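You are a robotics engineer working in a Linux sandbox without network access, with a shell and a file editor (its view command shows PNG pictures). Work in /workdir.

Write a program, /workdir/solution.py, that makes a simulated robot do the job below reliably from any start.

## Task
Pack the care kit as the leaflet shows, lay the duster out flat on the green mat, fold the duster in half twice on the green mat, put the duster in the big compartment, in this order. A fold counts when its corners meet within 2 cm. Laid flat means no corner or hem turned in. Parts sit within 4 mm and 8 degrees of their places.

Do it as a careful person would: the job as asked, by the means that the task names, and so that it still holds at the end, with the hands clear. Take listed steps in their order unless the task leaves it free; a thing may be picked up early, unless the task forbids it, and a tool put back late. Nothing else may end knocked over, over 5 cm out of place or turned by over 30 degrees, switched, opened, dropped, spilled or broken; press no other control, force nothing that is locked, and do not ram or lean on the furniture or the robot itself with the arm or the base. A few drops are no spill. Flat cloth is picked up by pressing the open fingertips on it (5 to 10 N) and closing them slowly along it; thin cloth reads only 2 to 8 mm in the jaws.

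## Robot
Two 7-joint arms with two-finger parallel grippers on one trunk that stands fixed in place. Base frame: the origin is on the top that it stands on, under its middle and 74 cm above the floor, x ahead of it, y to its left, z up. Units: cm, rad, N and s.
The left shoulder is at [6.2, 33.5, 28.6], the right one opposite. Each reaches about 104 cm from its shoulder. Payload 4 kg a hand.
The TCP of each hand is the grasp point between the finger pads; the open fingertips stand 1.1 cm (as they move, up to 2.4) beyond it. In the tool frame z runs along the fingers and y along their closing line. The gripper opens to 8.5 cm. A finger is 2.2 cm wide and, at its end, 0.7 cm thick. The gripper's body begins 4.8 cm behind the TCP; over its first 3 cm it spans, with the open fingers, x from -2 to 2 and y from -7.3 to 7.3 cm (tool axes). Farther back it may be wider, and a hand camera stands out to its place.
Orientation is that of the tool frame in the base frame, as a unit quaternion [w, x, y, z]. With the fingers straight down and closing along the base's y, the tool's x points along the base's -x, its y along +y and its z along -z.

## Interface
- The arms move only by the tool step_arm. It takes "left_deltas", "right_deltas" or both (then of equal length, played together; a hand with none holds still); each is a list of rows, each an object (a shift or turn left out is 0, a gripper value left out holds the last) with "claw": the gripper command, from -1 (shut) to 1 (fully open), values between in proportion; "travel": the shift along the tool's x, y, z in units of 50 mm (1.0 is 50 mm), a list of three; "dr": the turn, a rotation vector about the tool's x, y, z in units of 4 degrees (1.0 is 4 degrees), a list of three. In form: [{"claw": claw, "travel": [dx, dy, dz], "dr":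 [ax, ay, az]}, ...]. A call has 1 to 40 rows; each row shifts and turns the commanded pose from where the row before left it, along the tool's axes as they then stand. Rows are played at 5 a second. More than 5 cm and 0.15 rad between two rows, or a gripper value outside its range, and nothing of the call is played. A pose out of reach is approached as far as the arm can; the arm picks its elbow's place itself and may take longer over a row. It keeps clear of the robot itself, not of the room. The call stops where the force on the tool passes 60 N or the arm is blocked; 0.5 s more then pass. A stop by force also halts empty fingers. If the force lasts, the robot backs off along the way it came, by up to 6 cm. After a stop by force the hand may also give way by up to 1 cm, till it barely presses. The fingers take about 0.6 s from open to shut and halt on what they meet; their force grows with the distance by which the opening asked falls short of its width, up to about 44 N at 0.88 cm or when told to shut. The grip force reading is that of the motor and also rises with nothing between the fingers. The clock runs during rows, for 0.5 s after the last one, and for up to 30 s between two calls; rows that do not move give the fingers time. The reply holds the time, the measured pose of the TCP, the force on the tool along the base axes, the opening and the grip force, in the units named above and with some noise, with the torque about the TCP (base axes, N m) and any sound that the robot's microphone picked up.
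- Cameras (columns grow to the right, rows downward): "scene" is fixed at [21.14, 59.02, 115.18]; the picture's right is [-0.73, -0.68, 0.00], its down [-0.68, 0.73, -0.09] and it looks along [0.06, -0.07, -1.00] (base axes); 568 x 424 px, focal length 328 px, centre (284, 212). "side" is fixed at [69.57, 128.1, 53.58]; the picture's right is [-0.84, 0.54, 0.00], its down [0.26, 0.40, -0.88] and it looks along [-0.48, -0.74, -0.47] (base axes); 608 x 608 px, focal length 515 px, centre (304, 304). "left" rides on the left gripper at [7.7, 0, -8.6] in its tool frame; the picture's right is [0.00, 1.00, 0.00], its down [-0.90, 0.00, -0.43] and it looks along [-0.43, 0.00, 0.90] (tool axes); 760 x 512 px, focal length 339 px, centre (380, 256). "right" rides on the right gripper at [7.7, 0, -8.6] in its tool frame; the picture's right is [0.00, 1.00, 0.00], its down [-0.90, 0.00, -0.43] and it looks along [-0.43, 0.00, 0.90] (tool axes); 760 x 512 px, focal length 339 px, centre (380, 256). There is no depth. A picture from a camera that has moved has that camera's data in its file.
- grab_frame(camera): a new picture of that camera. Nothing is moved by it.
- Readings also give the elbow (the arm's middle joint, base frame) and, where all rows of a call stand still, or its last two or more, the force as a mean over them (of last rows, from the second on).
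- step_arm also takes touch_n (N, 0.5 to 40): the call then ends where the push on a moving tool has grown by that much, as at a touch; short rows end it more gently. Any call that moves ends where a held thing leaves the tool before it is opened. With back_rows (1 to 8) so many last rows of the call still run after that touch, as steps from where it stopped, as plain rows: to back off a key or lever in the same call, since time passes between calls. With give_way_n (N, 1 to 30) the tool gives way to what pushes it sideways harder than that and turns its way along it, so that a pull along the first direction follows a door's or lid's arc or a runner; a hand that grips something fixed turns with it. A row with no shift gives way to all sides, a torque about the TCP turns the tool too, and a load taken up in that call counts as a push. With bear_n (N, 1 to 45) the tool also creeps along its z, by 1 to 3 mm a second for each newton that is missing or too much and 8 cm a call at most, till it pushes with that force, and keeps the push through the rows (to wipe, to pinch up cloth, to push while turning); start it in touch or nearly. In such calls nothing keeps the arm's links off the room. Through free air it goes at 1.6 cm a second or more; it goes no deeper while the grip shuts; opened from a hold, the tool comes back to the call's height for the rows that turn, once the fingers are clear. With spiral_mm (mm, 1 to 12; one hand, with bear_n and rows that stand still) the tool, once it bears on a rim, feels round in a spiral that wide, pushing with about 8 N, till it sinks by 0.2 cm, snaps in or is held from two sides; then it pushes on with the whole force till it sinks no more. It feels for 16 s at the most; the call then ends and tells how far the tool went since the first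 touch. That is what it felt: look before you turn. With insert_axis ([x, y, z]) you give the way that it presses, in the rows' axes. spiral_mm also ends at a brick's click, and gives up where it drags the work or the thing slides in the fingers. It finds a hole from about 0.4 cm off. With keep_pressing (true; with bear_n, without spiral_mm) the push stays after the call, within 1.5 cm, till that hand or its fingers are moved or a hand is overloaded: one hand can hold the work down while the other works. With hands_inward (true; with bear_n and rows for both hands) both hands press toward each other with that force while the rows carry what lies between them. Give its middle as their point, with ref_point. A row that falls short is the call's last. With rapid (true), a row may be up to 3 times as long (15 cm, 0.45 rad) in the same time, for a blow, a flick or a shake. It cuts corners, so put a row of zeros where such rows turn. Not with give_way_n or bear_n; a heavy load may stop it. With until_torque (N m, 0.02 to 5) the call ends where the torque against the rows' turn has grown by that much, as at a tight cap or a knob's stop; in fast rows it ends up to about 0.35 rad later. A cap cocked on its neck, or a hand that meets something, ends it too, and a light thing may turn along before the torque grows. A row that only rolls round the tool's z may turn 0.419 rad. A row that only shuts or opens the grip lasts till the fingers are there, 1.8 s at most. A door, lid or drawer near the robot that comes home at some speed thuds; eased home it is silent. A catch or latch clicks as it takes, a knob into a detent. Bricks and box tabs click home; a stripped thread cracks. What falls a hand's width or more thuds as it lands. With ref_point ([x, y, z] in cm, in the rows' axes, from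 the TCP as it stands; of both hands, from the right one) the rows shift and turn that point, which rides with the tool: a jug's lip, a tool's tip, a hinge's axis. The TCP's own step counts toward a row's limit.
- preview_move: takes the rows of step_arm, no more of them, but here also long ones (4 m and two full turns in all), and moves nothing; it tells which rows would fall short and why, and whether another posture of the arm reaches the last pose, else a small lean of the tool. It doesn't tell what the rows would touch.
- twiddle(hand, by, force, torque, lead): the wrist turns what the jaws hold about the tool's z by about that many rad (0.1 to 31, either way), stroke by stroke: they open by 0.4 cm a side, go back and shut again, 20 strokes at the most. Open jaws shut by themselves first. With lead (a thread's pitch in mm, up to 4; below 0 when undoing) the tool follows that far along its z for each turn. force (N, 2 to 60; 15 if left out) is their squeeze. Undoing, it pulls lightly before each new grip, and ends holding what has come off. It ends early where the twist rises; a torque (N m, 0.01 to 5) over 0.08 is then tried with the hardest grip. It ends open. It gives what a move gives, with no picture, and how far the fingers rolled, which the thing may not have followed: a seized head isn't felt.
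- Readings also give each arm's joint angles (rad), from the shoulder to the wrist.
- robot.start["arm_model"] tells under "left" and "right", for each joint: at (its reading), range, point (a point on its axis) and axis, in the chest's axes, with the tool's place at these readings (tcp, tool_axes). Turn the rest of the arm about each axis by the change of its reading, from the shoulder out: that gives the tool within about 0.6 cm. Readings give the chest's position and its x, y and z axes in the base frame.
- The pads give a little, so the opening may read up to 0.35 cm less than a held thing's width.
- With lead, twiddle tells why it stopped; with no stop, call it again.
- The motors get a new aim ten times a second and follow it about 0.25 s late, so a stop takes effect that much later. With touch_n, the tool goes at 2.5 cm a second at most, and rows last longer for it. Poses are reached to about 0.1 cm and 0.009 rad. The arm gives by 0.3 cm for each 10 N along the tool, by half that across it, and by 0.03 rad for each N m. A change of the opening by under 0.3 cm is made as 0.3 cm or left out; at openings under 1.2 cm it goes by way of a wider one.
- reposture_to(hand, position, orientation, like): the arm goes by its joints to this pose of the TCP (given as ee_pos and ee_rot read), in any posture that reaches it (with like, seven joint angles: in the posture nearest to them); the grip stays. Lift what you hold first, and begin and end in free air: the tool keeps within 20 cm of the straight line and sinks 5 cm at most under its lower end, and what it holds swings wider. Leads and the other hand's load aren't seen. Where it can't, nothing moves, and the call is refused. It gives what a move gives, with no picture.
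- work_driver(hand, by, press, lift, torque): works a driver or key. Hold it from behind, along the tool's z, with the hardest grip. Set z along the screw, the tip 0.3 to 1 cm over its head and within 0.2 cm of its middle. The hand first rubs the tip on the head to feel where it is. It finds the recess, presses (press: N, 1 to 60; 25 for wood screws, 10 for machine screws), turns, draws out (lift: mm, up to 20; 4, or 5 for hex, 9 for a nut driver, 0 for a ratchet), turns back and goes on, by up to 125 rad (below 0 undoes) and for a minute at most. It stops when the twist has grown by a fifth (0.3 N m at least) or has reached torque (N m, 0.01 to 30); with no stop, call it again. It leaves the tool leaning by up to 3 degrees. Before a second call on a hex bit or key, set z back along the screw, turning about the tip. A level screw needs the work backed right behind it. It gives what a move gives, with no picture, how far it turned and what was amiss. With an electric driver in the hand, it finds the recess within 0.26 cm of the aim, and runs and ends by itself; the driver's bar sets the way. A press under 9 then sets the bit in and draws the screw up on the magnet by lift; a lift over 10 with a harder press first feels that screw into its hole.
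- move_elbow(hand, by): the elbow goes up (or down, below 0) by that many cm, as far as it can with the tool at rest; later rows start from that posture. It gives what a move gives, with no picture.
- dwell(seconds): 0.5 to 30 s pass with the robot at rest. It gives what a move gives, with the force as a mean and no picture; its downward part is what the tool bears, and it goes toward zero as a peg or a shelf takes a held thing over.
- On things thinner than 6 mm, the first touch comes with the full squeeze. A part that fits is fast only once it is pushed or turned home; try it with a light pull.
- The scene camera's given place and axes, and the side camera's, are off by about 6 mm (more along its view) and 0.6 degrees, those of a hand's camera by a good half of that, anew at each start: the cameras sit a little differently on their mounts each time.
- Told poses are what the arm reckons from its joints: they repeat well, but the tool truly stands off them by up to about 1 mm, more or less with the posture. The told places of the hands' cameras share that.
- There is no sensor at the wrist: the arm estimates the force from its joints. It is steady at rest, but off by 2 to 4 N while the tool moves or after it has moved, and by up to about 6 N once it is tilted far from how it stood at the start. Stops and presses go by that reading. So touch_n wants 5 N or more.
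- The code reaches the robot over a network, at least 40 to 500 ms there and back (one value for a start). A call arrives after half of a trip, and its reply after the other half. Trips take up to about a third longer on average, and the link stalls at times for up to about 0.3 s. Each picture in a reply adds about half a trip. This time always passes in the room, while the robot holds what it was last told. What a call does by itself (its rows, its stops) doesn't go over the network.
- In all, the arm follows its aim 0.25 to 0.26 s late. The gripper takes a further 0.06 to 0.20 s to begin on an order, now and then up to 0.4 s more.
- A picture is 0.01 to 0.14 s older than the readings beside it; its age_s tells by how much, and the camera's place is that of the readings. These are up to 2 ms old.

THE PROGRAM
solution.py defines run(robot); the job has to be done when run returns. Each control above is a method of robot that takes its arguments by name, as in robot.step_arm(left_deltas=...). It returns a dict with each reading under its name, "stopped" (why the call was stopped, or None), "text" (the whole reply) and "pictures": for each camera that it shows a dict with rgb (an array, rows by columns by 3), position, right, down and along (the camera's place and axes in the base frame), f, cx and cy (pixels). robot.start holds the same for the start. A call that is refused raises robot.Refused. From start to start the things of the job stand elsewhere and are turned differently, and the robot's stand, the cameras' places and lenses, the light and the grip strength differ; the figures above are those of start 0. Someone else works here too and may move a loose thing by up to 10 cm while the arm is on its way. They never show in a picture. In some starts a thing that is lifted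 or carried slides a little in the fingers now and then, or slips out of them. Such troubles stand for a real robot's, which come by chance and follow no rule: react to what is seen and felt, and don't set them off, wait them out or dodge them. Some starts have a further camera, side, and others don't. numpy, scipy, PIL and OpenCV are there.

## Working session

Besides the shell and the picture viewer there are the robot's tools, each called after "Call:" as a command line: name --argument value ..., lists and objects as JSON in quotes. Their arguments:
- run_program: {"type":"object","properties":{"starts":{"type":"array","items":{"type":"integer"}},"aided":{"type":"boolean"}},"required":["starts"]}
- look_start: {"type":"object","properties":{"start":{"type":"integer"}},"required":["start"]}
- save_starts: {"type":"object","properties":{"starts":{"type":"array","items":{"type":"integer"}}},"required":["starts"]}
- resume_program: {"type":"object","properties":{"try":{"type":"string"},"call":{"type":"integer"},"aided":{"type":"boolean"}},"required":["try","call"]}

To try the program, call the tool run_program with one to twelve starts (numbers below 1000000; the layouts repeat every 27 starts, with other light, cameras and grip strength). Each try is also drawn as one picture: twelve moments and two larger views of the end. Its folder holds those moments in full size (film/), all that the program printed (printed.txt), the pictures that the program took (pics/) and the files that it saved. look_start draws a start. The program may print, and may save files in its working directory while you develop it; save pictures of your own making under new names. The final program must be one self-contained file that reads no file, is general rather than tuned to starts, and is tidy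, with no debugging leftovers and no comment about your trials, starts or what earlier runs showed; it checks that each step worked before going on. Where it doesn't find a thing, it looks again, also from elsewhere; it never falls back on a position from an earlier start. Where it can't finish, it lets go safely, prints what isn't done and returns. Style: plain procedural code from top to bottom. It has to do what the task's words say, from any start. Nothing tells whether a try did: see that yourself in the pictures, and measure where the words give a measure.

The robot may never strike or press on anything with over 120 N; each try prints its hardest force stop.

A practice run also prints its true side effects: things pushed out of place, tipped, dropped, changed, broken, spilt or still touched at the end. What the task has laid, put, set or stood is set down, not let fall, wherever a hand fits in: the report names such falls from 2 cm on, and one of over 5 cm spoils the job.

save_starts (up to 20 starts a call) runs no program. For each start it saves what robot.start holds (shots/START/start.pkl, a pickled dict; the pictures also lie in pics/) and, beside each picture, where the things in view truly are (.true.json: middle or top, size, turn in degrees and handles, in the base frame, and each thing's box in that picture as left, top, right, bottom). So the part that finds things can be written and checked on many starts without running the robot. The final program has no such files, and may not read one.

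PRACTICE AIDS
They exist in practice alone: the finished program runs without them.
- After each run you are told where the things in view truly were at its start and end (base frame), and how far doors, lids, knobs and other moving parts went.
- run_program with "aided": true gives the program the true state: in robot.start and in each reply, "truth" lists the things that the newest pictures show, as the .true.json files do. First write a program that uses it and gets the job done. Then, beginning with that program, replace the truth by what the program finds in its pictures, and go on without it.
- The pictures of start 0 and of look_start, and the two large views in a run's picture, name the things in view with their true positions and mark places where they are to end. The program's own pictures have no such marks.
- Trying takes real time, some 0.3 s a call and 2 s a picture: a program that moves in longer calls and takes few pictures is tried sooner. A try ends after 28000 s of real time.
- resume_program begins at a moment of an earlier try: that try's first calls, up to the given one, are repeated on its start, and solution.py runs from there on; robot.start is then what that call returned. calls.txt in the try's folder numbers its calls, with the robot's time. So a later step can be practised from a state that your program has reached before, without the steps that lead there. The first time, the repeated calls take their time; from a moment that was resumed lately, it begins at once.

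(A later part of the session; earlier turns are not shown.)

```bash
cd /workdir && ls && wc -l src/*.py dev/*.py
```

```text
dev
layouts.txt
pics
runs
shots
solution.py
src
start0
  111 src/cloth.py
   10 src/head.py
   48 src/kin.py
  170 src/motion.py
   35 src/move0.py
   49 src/see.py
   22 dev/col.py
   42 dev/common.py
   31 dev/e1.py
   26 dev/e2.py
   29 dev/e3.py
   17 dev/e4.py
   34 dev/e5.py
   67 dev/e6.py
   14 dev/mont.py
   24 dev/util.py
  729 total
```

```bash
cd /workdir && cat src/head.py src/motion.py src/see.py src/cloth.py dev/common.py
```

```text
import itertools

import cv2
import numpy as np
from scipy import ndimage, optimize
from scipy.spatial.transform import Rotation

HANDS = ("left", "right")
S = {}


# ---------------------------------------------------------------- poses and moves
# A pose is [x, y, z, yaw, lean_x, lean_y]: the fingers point down, tipped toward the lean by its length in rad.
# At yaw 0 the hand camera looks toward +x and the fingers close along y.

def rot(v):
    return Rotation.from_rotvec(np.asarray(v, float)).as_matrix()


def rotvec(R):
    return Rotation.from_matrix(R).as_rotvec()


def unit(v):
    v = np.asarray(v, float)
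    return v / (np.linalg.norm(v) + 1e-12)


def heading(angle):
    return np.array([np.cos(angle), np.sin(angle)])


def bearing(v):
    return np.arctan2(v[1], v[0])


def wrap(angle, period=2 * np.pi):
    return (angle + period / 2) % period - period / 2


def pose(xy, z, yaw, lean=(0, 0)):
    return np.array([xy[0], xy[1], z, yaw, lean[0], lean[1]], float)


def raised(p, dz):
    return p + [0, 0, dz, 0, 0, 0]


def axes(p):
    return rot([p[5], -p[4], 0]) @ rot([0, 0, p[3]]) @ np.diag([-1.0, 1.0, -1.0])


def measured(hand):
    """The pose that the arm reports, with the yaw unwound to match its last joint."""
    r = S["reply"]
    R = Rotation.from_quat(np.roll(r[hand + "_ee_rot"], -1)).as_matrix()
    lean = unit(R[:2, 2]) * np.arctan2(np.linalg.norm(R[:2, 2]), -R[2, 2])
    yaw = bearing(-(rot([-lean[1], lean[0], 0]) @ R)[:, 0])
    xyz = r[hand + "_ee_pos"]
    wrist = np.array(xyz) - 31 * R[:, 2]
    joint = r[hand + "_joint angles"][6] * (-1 if hand == "left" else 1)
    near = bearing(wrist - S["arm"][hand]["point"][0]) - np.pi + joint
    return pose(xyz, xyz[2], near + wrap(yaw - near), lean)


def opening(hand):
    return S["reply"][hand + "_opening"]


def force(hand):
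    return np.array(S["reply"][hand + "_contact_force"])


def rows_along(poses, gaps=None):
    """step_arm rows that lead through the poses, one row for each after the first."""
    rows = []
    for i in range(1, len(poses)):
        R = axes(poses[i - 1])
        row = {"travel": (R.T @ (poses[i][:3] - poses[i - 1][:3]) / 5).tolist(),
               "dr": (rotvec(R.T @ axes(poses[i])) / np.radians(4)).tolist()}
        if gaps is not None:
            row["claw"] = float(np.clip(gaps[i - 1] / 4.25 - 1, -1, 1))
        rows.append(row)
    return rows


def move(paths, step=4.0, gap=None, **options):
    """Plays straight legs through each hand's waypoints, the hands in step. Tells whether no stop came."""
    paths = {h: np.vstack([S["aim"][h], p]) for h, p in paths.items()}
    dense = {h: [p[0]] for h, p in paths.items()}
    for leg in range(1, len(next(iter(paths.values())))):
        count = max(1, int(np.ceil(row_count(np.array([p[leg] - p[leg - 1] for p in paths.values()]), step).max() - 1e-6)))
        while max(np.linalg.norm(rotvec(axes(a).T @ axes(b))) for p in paths.values()
                  for a, b in itertools.pairwise(np.linspace(p[leg - 1], p[leg], count + 1))) > 0.148:
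            count += 1
        for h, p in paths.items():
            dense[h] += list(np.linspace(p[leg - 1], p[leg], count + 1)[1:])
    total = len(next(iter(dense.values()))) - 1
    gaps = None if gap is None else np.interp(np.linspace(0, 1, total), np.linspace(0, 1, np.size(gap)), np.ravel(gap))
    rows = {h: rows_along(d, gaps) for h, d in dense.items()}
    for first in range(0, total, 40):
        S["reply"] = S["robot"].step_arm(**{h + "_deltas": r[first:first + 40] for h, r in rows.items()}, **options)
        short = False
        for h in paths:
            S["aim"][h] = dense[h][min(first + 40, total)]
            off = measured(h) - S["aim"][h]
            short |= np.linalg.norm(off[:3]) > 1.2 or np.abs(off[3:]).max() > 0.08
        log("move", {h: (S["aim"][h], measured(h) - S["aim"][h], force(h), opening(h)) for h in paths}, S["reply"]["stopped"])  # DEV
        if S["reply"]["stopped"] or short:
            log("SHORT", {h: (S["aim"][h], measured(h), S["reply"][h + "_joint angles"]) for h in paths}, S["reply"]["stopped"], [t for t in S["reply"]["text"].split("\n") if t.split(":")[0] not in S["robot"].start])  # DEV
            for h in paths:
                S["aim"][h] = measured(h)
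            return False
    return True


def grip(hands, gap):
    S["reply"] = S["robot"].step_arm(**{h + "_deltas": [{"claw": float(np.clip(gap / 4.25 - 1, -1, 1))}] for h in hands})


def shoulder(hand):
    return np.r_[S["arm"][hand]["point"][0][:2], S["arm"][hand]["point"][1][2]]


def placed(poses, spots):
    """Where the spots of the tool lie at each of the poses."""
    zero = np.zeros(len(poses))
    R = (Rotation.from_rotvec(np.c_[poses[:, 5], -poses[:, 4], zero]) * Rotation.from_rotvec(np.c_[zero, zero, poses[:, 3]])).as_matrix()
    return poses[:, None, :3] + np.einsum("nij,kj->nki", R, np.asarray(spots) * [-1, 1, -1])


def strain(hand, poses):
    """For each pose, how many cm it is off from being easy: in reach, off the last joint's ends and off the left arm's column."""
    spots = placed(poses, [[0, 0, -31], [0, 0, 0], [0, 4, -6], [0, -4, -6], [0, 0, -16], [7.7, 0, -8.6]])
    wrist = spots[:, 0] - shoulder(hand)
    reach = np.linalg.norm(wrist, axis=1)
    turn = np.abs(poses[:, 3] - bearing(wrist.T) + np.pi)
    near = [16, 7.5, 8.5, 8.5, 12.5, 8.5] - np.linalg.norm(spots[..., :2] - shoulder("left")[:2], axis=2)
    near *= spots[..., 2] < 42
    return np.maximum(0, np.maximum(26.5 - reach, reach - 71.5)) + 30 * np.maximum(0, turn - 2.75) + np.maximum(0, near).sum(1)


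def eased(hand, p):
    """The pose, leaned as little as is needed to make it easy."""
    for size in (1.3, 0.15):
        grid = np.mgrid[-1:1:21j, -1:1:21j].reshape(2, -1).T * size
        poses = np.tile(p if size > 1 else best, (len(grid), 1))
        poses[:, 4:] += grid
        best = poses[np.argmin(strain(hand, poses) + 2 * np.linalg.norm(poses[:, 4:] - p[4:], axis=1))]
    return p if strain(hand, p[None])[0] == 0 else best


def glide(paths, step=4.0, **options):
    """Like move, but the hands lean on the way wherever they have to."""
    out = {h: [] for h in paths}
    full = {h: [S["aim"][h]] + list(p) for h, p in paths.items()}
    for leg in range(1, len(next(iter(full.values())))):
        parts = int(np.ceil(max(np.linalg.norm(p[leg][:3] - p[leg - 1][:3]) for p in full.values()) / 5 + 1e-6))
        marks = {h: np.array([out[h][-1] if out[h] else p[0]] + [eased(h, q) for q in np.linspace(p[leg - 1], p[leg], parts + 1)[1:]]) for h, p in full.items()}
        cost = np.r_[0, np.cumsum(np.max([row_count(np.diff(m, axis=0), step) for m in marks.values()], axis=0) + 1e-9)]
        at = np.linspace(0, cost[-1], int(np.ceil(cost[-1])) + 1)[1:]
        for h, m in marks.items():
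            out[h] += list(np.column_stack([np.interp(at, cost, m[:, k]) for k in range(6)]))
    return move(out, step=4.9, **options)


def row_count(spans, step):
    return np.maximum(np.linalg.norm(spans[:, :3], axis=1) / step, np.linalg.norm(spans[:, 3:], axis=1) / 0.125)


def begin(robot):
    S.update(robot=robot, reply=robot.start)
    chest = np.array(robot.start["chest position"])
    S["arm"] = {}
    for hand in HANDS:
        m = robot.start["arm_model"][hand]
        S["arm"][hand] = dict(at=np.array(m["at"]), range=np.array(m["range"]), point=m["point"] + chest,
                              axis=[unit(a) for a in m["axis"]], tcp=m["tcp"] + chest, tool=np.array(m["tool_axes"]).T)
    S["aim"] = {hand: measured(hand) for hand in HANDS}


# ---------------------------------------------------------------- pictures

def picture(camera):
    """A new picture with its camera's place and axes, and its colours relative to the bare table."""
    return prepared(S["robot"].grab_frame(camera=camera)["pictures"][camera], camera)


def prepared(shot, camera):
    rgb = shot["rgb"].astype(np.float32)
    px = rgb[::4, ::4].reshape(-1, 3) + 1
    pale = px[(px[:, 2] > 0.6 * px[:, 0]) & (px[:, 1] < 1.1 * px[:, 0]) & (px[:, 2] < 1.05 * px[:, 0])]
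    white = np.median(pale[pale.sum(1) > 0.7 * np.percentile(pale.sum(1), 95)], axis=0)
    R = np.column_stack([shot["right"], shot["down"], shot["along"]])
    view = dict(img=rgb / white, told=(np.array(shot["position"], float), R), f=shot["f"], camera=camera,
                centre=np.array([shot["cx"], shot["cy"]]) - 0.5)
    return mounted(view, S.get("mount", {}).get(camera, np.zeros(6)))


def mounted(view, error):
    """The view with its camera shifted and turned on its mount by the six numbers of error."""
    at, R = view["told"]
    return dict(view, at=at + R @ error[:3], R=R @ rot(error[3:]))


def project(view, points):
    d = (np.asarray(points, float) - view["at"]) @ view["R"]
    return view["centre"] + view["f"] * d[..., :2] / np.maximum(d[..., 2:], 1e-3)


def on_plane(view, uv, z):
    d = (np.asarray(uv, float) - view["centre"]) / view["f"]
    ray = np.concatenate([d, np.ones_like(d[..., :1])], -1) @ view["R"].T
    return view["at"] + ray * ((z - view["at"][2]) / ray[..., 2:])


def sample(img, uv):
    """Bilinear values at the pixel places; nan outside of the picture."""
    uv = np.asarray(uv, np.float32)
    flat = uv.reshape(-1, uv.shape[-2], 2)
    out = cv2.remap(img, flat[..., 0], flat[..., 1], cv2.INTER_LINEAR, borderValue=(np.nan,) * 3)
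    return out.reshape(uv.shape[:-1] + img.shape[2:])


def from_above(view, corner, size, z, cell):
    """The picture as a map of the plane at height z: rows run along x, columns along y."""
    x, y = np.meshgrid(*[corner[k] + cell * np.arange(int(size[k] / cell)) for k in (0, 1)], indexing="ij")
    return sample(view["img"], project(view, np.dstack([x, y, np.full_like(x, z)]))), x, y


# ---------------------------------------------------------------- the duster
SIDE = 30.0
CELL = 0.15
TIP = 2.35


def duster_outline(view, z=0.4):
    """The duster's outline on the table as a ring of points, or None."""
    mat = S["mat"]
    corner = mat + [-24, -46]
    img, x, y = from_above(view, corner, (52, 88), z, CELL)
    img = cv2.GaussianBlur(np.nan_to_num(img), (0, 0), 0.8)
    r, g, b = np.moveaxis(img, -1, 0)
    bare = (x < mat[0] + 21.5) & (y < mat[1] + 18.7)
    mask = (r > 0.12) & np.where(bare, (g < 0.82 * r) & (b < 0.7 * r), (g < 0.66 * r) & (b < 0.33 * r))
    mask = cv2.morphologyEx(mask.astype(np.uint8), cv2.MORPH_OPEN, np.ones((3, 3), np.uint8))
    rings = cv2.findContours(mask, cv2.RETR_EXTERNAL, cv2.CHAIN_APPROX_NONE)[0]
    ring = max(rings, key=cv2.contourArea, default=None)
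    if ring is None or cv2.contourArea(ring) * CELL ** 2 < 40:
        return None
    S["dbg"] = (img.copy(), corner, ring)  # DEV
    return corner + CELL * ring[:, 0, ::-1].astype(float)


def area(ring):
    return cv2.contourArea(ring.astype(np.float32))


def inward(ring, point, reach=4.0):
    """The way from a point of the outline into the cloth around it."""
    grid = np.mgrid[-reach:reach:0.4, -reach:reach:0.4].reshape(2, -1).T
    grid = grid[np.linalg.norm(grid, axis=1) < reach]
    shape = ring.astype(np.float32)
    return unit(np.mean([g for g in grid if cv2.pointPolygonTest(shape, tuple(point + g), False) >= 0], axis=0))


def pinch_pose(hand, point, closing, slack=0.3, z=0.2, yaw_near=None):
    """The pose with both fingertips on the table at the point, closing about along the given way."""
    swing, half, lean = [a.ravel() for a in np.meshgrid(np.linspace(-1.2, 1.2, 25), np.arange(-3, 2), np.linspace(-0.7, 0.7, 29))]
    yaw = wrap(bearing(closing) - np.pi / 2, np.pi) + swing + half * np.pi
    way = heading(yaw).T
    back = TIP * np.sin(lean) - np.clip(lean * 5, -0.7, 0.7)
    poses = np.column_stack([point - way * back[:, None], z + TIP * np.cos(lean) + 1.1 * np.abs(np.sin(lean)), yaw, way * lean[:, None]])
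    cost = (3 * strain(hand, poses) + 5 * np.abs(lean) + 0.3 * np.abs(swing) + 4 * np.maximum(0, np.abs(swing) - slack)
            + 0.2 * np.abs(yaw - (S["aim"][hand][3] if yaw_near is None else yaw_near)))
    return poses[np.argmin(cost)]


def pinch(targets, gap):
    """Sets the open fingertips on the cloth, closes them and tells which hands hold some."""
    glide({h: [raised(p, 12)] for h, p in targets.items()}, gap=gap)
    move({h: [raised(p, 3), raised(p, 1.5), raised(p, 0.5), raised(p, -0.1)] for h, p in targets.items()})
    log("set", {h: force(h) for h in targets})  # DEV
    grip(targets, 0)
    log("pinched", {h: opening(h) for h in targets})  # DEV
    move({h: [raised(p, 2)] for h, p in targets.items()}, step=1.0)
    return [h for h in targets if opening(h) > 0.11]


def let_go(hands, back=(0, 0)):
    grip(hands, 3.0)
    glide({h: [raised(S["aim"][h], 7)] for h in hands}, step=2.5)


def look_at_duster():
    now = S["aim"]["left"]
    glide({"left": [pose(now[:2], max(18, now[2]), now[3]), pose((S["mat"][0] + 9, S["mat"][1] - 4), 37, -np.pi)]}, gap=8.5)
    return duster_outline(picture("left"))


def park(hand):
    now = S["aim"][hand]
    spot = pose((30, 66), 30, -2.2) if hand == "left" else pose((32, -8), 22, -1.57)
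    glide({hand: [pose((max(now[0], 22), now[1]), max(now[2], 16), now[3]), spot]})


def trail(hand):
    """Lets the duster hang from one hand and draws it down along the table, so that it lies stretched out."""
    lane, y = S["mat"][0] + 8, S["mat"][1]
    far, near = (y + 6, y - 29) if hand == "right" else (y - 30, y + 8)
    now = S["aim"][hand]
    yaw = now[3]
    way = np.sign(near - far)
    glide({hand: [pose(now[:2], 25, yaw), pose((lane, now[1]), 44, yaw), pose((lane, far), 44, yaw)]})
    glide({hand: [pose((lane, far + way * a), z, yaw) for a, z in ((3, 34), (14, 19), (abs(near - far) - 5, 4), (abs(near - far), 3.2))]}, step=3)
    return opening(hand) > 0.11


def spread(ends, yaws=None):
    """Lets the duster hang between both hands and draws it down over the mat, toward the robot."""
    mat = S["mat"]
    yaws = yaws or {h: S["aim"][h][3] for h in HANDS}
    back = np.mean([ends[h][0] for h in HANDS])
    glide({h: [pose(S["aim"][h][:2], 12, S["aim"][h][3]), pose((mat[0] + 14, ends[h][1]), 34, yaws[h]),
               pose((mat[0] + 23, ends[h][1]), 34, yaws[h])] for h in HANDS}, step=3)
    dus("hanging")  # DEV
    glide({h: [pose((ends[h][0] - back + x, ends[h][1]), z, yaws[h]) for x, z in
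               ((mat[0] + 22, 27), (mat[0] + 12, 15), (back + 6, 5), (back, 3.0))] for h in HANDS}, step=2.5)
    return all(opening(h) > 0.11 for h in HANDS)


def arch(ends, yaws, height=11, last=3.0):
    """Carries the pinched edge over in a low arch."""
    paths = {}
    for h, end in ends.items():
        start = S["aim"][h]
        paths[h] = [pose(start[:2] + (end - start[:2]) * (1 - np.cos(a)) / 2, last + height * np.sin(a), start[3] + (yaws[h] - start[3]) * a / np.pi,
                         start[4:] * (1 - a / np.pi)) for a in np.linspace(0, np.pi, 9)[1:]]
    return glide(paths, step=2.5)


import time
T0=time.time()
def fmt(a):
    if isinstance(a,dict): return "{"+", ".join(f"{k}: {fmt(v)}" for k,v in a.items())+"}"
    if isinstance(a,(list,tuple,np.ndarray)): return "["+" ".join(fmt(v) for v in a)+"]"
    if isinstance(a,(float,np.floating)): return f"{a:.2f}"
    return str(a)
def log(*a):
    with open("log.txt","a") as f: f.write(f"[{S.get('calls',0)} t{S['reply'].get('clock',0):.0f} r{time.time()-T0:.0f}] "+" ".join(fmt(x) for x in a)+"\n")
def truth(name):
    d=[t for t in S["reply"].get("truth",[]) if t["name"]==name]
    return d[0] if d else None
def dus(tag=""):
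    d=truth("duster")
    if d: log("DUSTER",tag, d["own_corners"], d["lies_open"], "top", d["top_z"])
    return d
class Counted:
    def __init__(s,r): s.r=r; s.start=r.start; s.Refused=r.Refused
    def __getattr__(s,n):
        f=getattr(s.r,n)
        def g(*a,**k):
            S["calls"]=S.get("calls",0)+1
            return f(*a,**k)
        return g
def snap(cam):
    return S["robot"].grab_frame(camera=cam)["pictures"][cam]
def show(name,pts=()):
    if "dbg" not in S: return
    img,corner,ring=S["dbg"]
    im=np.clip(img*190,0,255).astype(np.uint8)[:,:,::-1].copy()
    d=truth("duster")
    f=lambda p:tuple(int(round(v)) for v in ((np.array(p[:2])-corner)/CELL)[::-1])
    cv2.polylines(im,[ring],True,(255,255,255),1)
    if d:
        for i,c in enumerate(d["own_corners"]): cv2.circle(im,f(c),3,(255,0,0),-1)
    for p in pts: cv2.drawMarker(im,f(p),(0,255,255),cv2.MARKER_CROSS,9,1)
    S["nshow"]=S.get("nshow",0)+1
    cv2.imwrite(f"v{S['nshow']:02d}_{name}.png",im[:,40:500])
def layout(robot):
    xs=[(1.6,77.1),(-5.5,83.9),(-3.2,95.6),(2.7,84.4),(12.6,87.4),(5.5,88.9),(30.4,88.5),(3.8,83.5),(13.5,88.6),(-13.5,83.5),(39.5,96.8),(9.3,88.3),(-8.9,90.9),(27.9,90.8),(12.9,91.8),(14.9,93.3),(21.3,96.2),(-9.0,88.7),(22.6,87.5),(16.6,86.4),(26.5,93.3),(6.6,95.7),(2.7,75.5),(14.5,95.4),(10.0,87.7),(40.3,96.0),(21.8,96.0)]
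    return int(np.argmin(np.linalg.norm(np.array(xs)-truth("cleaner bottle")["centre"][:2],axis=1)))
```

```bash
cd /workdir && cat dev/e6.py src/kin.py dev/util.py dev/build.sh dev/last.sh dev/mont.py
```

```text
def unfold():
    park("right")
    ring=look_at_duster()
    mid=ring.mean(0)
    tip=ring[np.argmax(np.linalg.norm(ring-mid,axis=1)+0.4*(ring-mid)@unit([1,1]))]
    u=inward(ring,tip)
    if not pinch({"left":pinch_pose("left",tip+2.5*u,[-u[1],u[0]],z=0)},6): return
    trail("left"); held=S["aim"]["left"][:2]; dus("trail1")
    let_go(["left"])
    ring=look_at_duster()
    tip=ring[np.argmax(np.linalg.norm(ring-held,axis=1))]
    u=inward(ring,tip)
    park("left")
    if not pinch({"right":pinch_pose("right",tip+2.2*u,[-u[1],u[0]],z=0)},6): return
    trail("right"); held=S["aim"]["right"][:2]; dus("trail2")
    ring=look_at_duster()
    d=np.linalg.norm(ring-held,axis=1)
    far=ring[np.argmax(d)]
    way=unit(far-held)
    side=np.abs((ring-held)@[-way[1],way[0]])
    tip=ring[np.argmax(side*(d>23))]
    u=inward(ring,tip); show("kite",[tip,far,held])
    span=np.linalg.norm(tip+2*u-held)
    if not pinch({"left":pinch_pose("left",tip+2.0*u,[-u[1],u[0]],slack=0.8)},5): return
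    y=S["mat"][1]-3
    spread({"right":(15.5,y-span/2),"left":(15.5,y+span/2)}); dus("spread")
    let_go(HANDS); park("right")
    look_at_duster(); show("spread")
    return True
def far_corners():
    c=np.array(dus()["own_corners"])[:,:2]
    i=max(range(4),key=lambda i:c[i,0]+c[(i+1)%4,0])
    a,b=(i,(i+1)%4) if c[i,1]<c[(i+1)%4,1] else ((i+1)%4,i)
    return c,{"right":a,"left":b},{"right":(2*a-b)%4,"left":(2*b-a)%4}
def take_far(variant):
    c,far,near=far_corners()
    e=unit(c[far["left"]]-c[far["right"]]); n=np.array([-e[1],e[0]])
    T={};ins={}
    for h,s in (("right",1),("left",-1)):
        a,b,cl,gap={0:(1.3,1.3,e*s-n,5),1:(1.0,1.6,n,3.5),2:(1.3,1.1,e,4),3:(1.1,1.1,e*s+n,4)}[variant]
        ins[h]=(a,b)
        T[h]=pinch_pose(h,c[far[h]]+a*n+b*s*e,cl,slack=0.1,yaw_near=-1.2 if h=="right" else -3.2)
    held=pinch(T,gap)
    c2=np.array(dus()["own_corners"])
    log("HELD",variant,held,{h:c2[far[h]]-measured(h)[:3] for h in HANDS},T)
    return held,c,far,near,np.linalg.norm(T["left"][:2]-T["right"][:2])
def run(robot):
    begin(Counted(robot))
    S["mat"]=np.array(truth("green mat")["top"][:2])
    variant=layout(robot)%4
    if not unfold(): return
    for k in range(2):
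        held,c,far,near,span=take_far(variant)
        if len(held)==2:
            y=S["mat"][1]-16.3
            spread({"right":(14,y),"left":(13,y+span)}); dus("turned"); snap("side")
        let_go(HANDS); park("right")
        look_at_duster(); show("flat"); 
        if dus("FLAT")["lies_open"]>0.93: break
    else: return
    held,c,far,near,span=take_far(variant)
    if len(held)==2:
        e=unit(c[near["left"]]-c[near["right"]]); n=np.array([e[1],-e[0]]); m=(c[near["left"]]+c[near["right"]])/2+n*1.3
        arch({"right":m-e*span/2,"left":m+e*span/2},{h:S["aim"][h][3] for h in HANDS}); dus("folded"); snap("side")
    let_go(HANDS); park("right")
    look_at_duster(); show("fold"); c=np.array(dus()["own_corners"])
    log("FOLD",variant,{h:c[far[h]]-c[near[h]] for h in HANDS})
import numpy as np
from scipy.spatial.transform import Rotation

def rot(v):
    return Rotation.from_rotvec(np.asarray(v, float)).as_matrix()

def rotvec(R):
    return Rotation.from_matrix(R).as_rotvec()

def axis_turn(a, t):
    K = np.array([[0, -a[2], a[1]], [a[2], 0, -a[0]], [-a[1], a[0], 0]])
    return np.eye(3) + np.sin(t) * K + (1 - np.cos(t)) * K @ K

def load_model(start, hand):
    m = start["arm_model"][hand]
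    c = np.array(start["chest position"])
    ax = np.array(m["axis"], float)
    return dict(at=np.array(m["at"]), range=np.array(m["range"]), point=np.array(m["point"]) + c,
                axis=ax / np.linalg.norm(ax, axis=1)[:, None], tcp=np.array(m["tcp"]) + c, R=np.array(m["tool_axes"]).T)

def fk(m, q):
    R, t = np.eye(3), np.zeros(3)
    pts, axes = [], []
    for i in range(7):
        pts.append(R @ m["point"][i] + t)
        axes.append(R @ m["axis"][i])
        A = axis_turn(m["axis"][i], q[i] - m["at"][i])
        t = t + R @ (m["point"][i] - A @ m["point"][i])
        R = R @ A
    return R @ m["tcp"] + t, R @ m["R"], np.array(pts), np.array(axes)

def ik(m, p, R, q0, iters=80, margin=0.03):
    q = np.array(q0, float)
    lo, hi = m["range"][:, 0] + margin, m["range"][:, 1] - margin
    for _ in range(iters):
        pc, Rc, pts, axes = fk(m, q)
        e = np.r_[(p - pc) / 30, rotvec(R @ Rc.T)]
        if np.linalg.norm(e) < 2e-4: break
        J = np.vstack([np.cross(axes, pc - pts).T / 30, axes.T])
        free = np.ones(7)
        for _ in range(3):
            Jf = J * free
            dq = Jf.T @ np.linalg.solve(Jf @ Jf.T + 1e-3 * np.eye(6), e)
            bad = ((q <= lo) & (dq < 0)) | ((q >= hi) & (dq > 0))
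            if not bad.any(): break
            free[bad] = 0
        q = np.clip(q + dq * min(1, 0.4 / (np.abs(dq).max() + 1e-9)), lo, hi)
    return q, np.linalg.norm(e)
import json,cv2,numpy as np
def load(path):
    c=json.load(open(path.replace('.png','.json')))
    for k in ('position','right','down','along'): c[k]=np.array(c[k],float)
    c['rgb']=cv2.imread(path)[:,:,::-1].copy()
    return c
def project(c,P):
    d=np.asarray(P,float)-c['position']
    z=d@c['along']
    return np.stack([c['cx']+c['f']*(d@c['right'])/z,c['cy']+c['f']*(d@c['down'])/z],-1)
def ortho(c,x0,x1,y0,y1,z,res):
    X,Y=np.meshgrid(np.arange(x0,x1,res),np.arange(y0,y1,res),indexing='ij')
    uv=project(c,np.stack([X,Y,np.full_like(X,z)],-1)).astype(np.float32)-0.5
    return cv2.remap(c['rgb'],uv[...,0],uv[...,1],cv2.INTER_CUBIC)
def grid(im,x0,y0,res,step=1):
    im=im.copy()
    for x in range(int(np.ceil(x0)),int(x0+im.shape[0]*res)+1):
        if x%step==0:
            r=int(round((x-x0)/res)); im[r:r+1,::4]=(0,255,255); cv2.putText(im,str(x),(0,r),0,0.4,(255,255,255),1)
    for y in range(int(np.ceil(y0)),int(y0+im.shape[1]*res)+1):
        if y%step==0:
            r=int(round((y-y0)/res)); im[::4,r:r+1]=(0,255,255); cv2.putText(im,str(y),(r,10),0,0.4,(255,255,255),1)
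    return im
def save(p,im): cv2.imwrite(p,im[:,:,::-1] if im.ndim==3 else im)
#!/bin/bash
# usage: build.sh experiment.py
cd /workdir; cat src/head.py src/motion.py src/see.py src/cloth.py dev/common.py "$@" > solution.py; python3 -c "import solution"
#!/bin/bash
cd /workdir; n=$(ls runs | tail -1 | cut -d_ -f1); ls -d runs/${1:-$n}_* | sort -t t -k3 -n
import sys,cv2,numpy as np
# usage: mont.py out cols width files...
out,cols,w=sys.argv[1],int(sys.argv[2]),int(sys.argv[3])
ims=[]
for f in sys.argv[4:]:
    i=cv2.imread(f); s=w/i.shape[1]
    i=cv2.resize(i,None,fx=s,fy=s,interpolation=cv2.INTER_AREA if s<1 else cv2.INTER_CUBIC)
    lab='/'.join([f.split('/')[-3] if f.count('/')>2 else '',f.split('/')[-1]])
    cv2.putText(i,lab,(4,14),cv2.FONT_HERSHEY_SIMPLEX,0.45,(0,0,0),3);cv2.putText(i,lab,(4,14),cv2.FONT_HERSHEY_SIMPLEX,0.45,(0,255,255),1)
    ims.append(i)
h=max(i.shape[0] for i in ims)
ims=[cv2.copyMakeBorder(i,0,h-i.shape[0],0,max(0,w-i.shape[1]),cv2.BORDER_CONSTANT)[:,:w] for i in ims]
while len(ims)%cols: ims.append(np.zeros_like(ims[0]))
cv2.imwrite(out,np.vstack([np.hstack(ims[r:r+cols]) for r in range(0,len(ims),cols)]))
```

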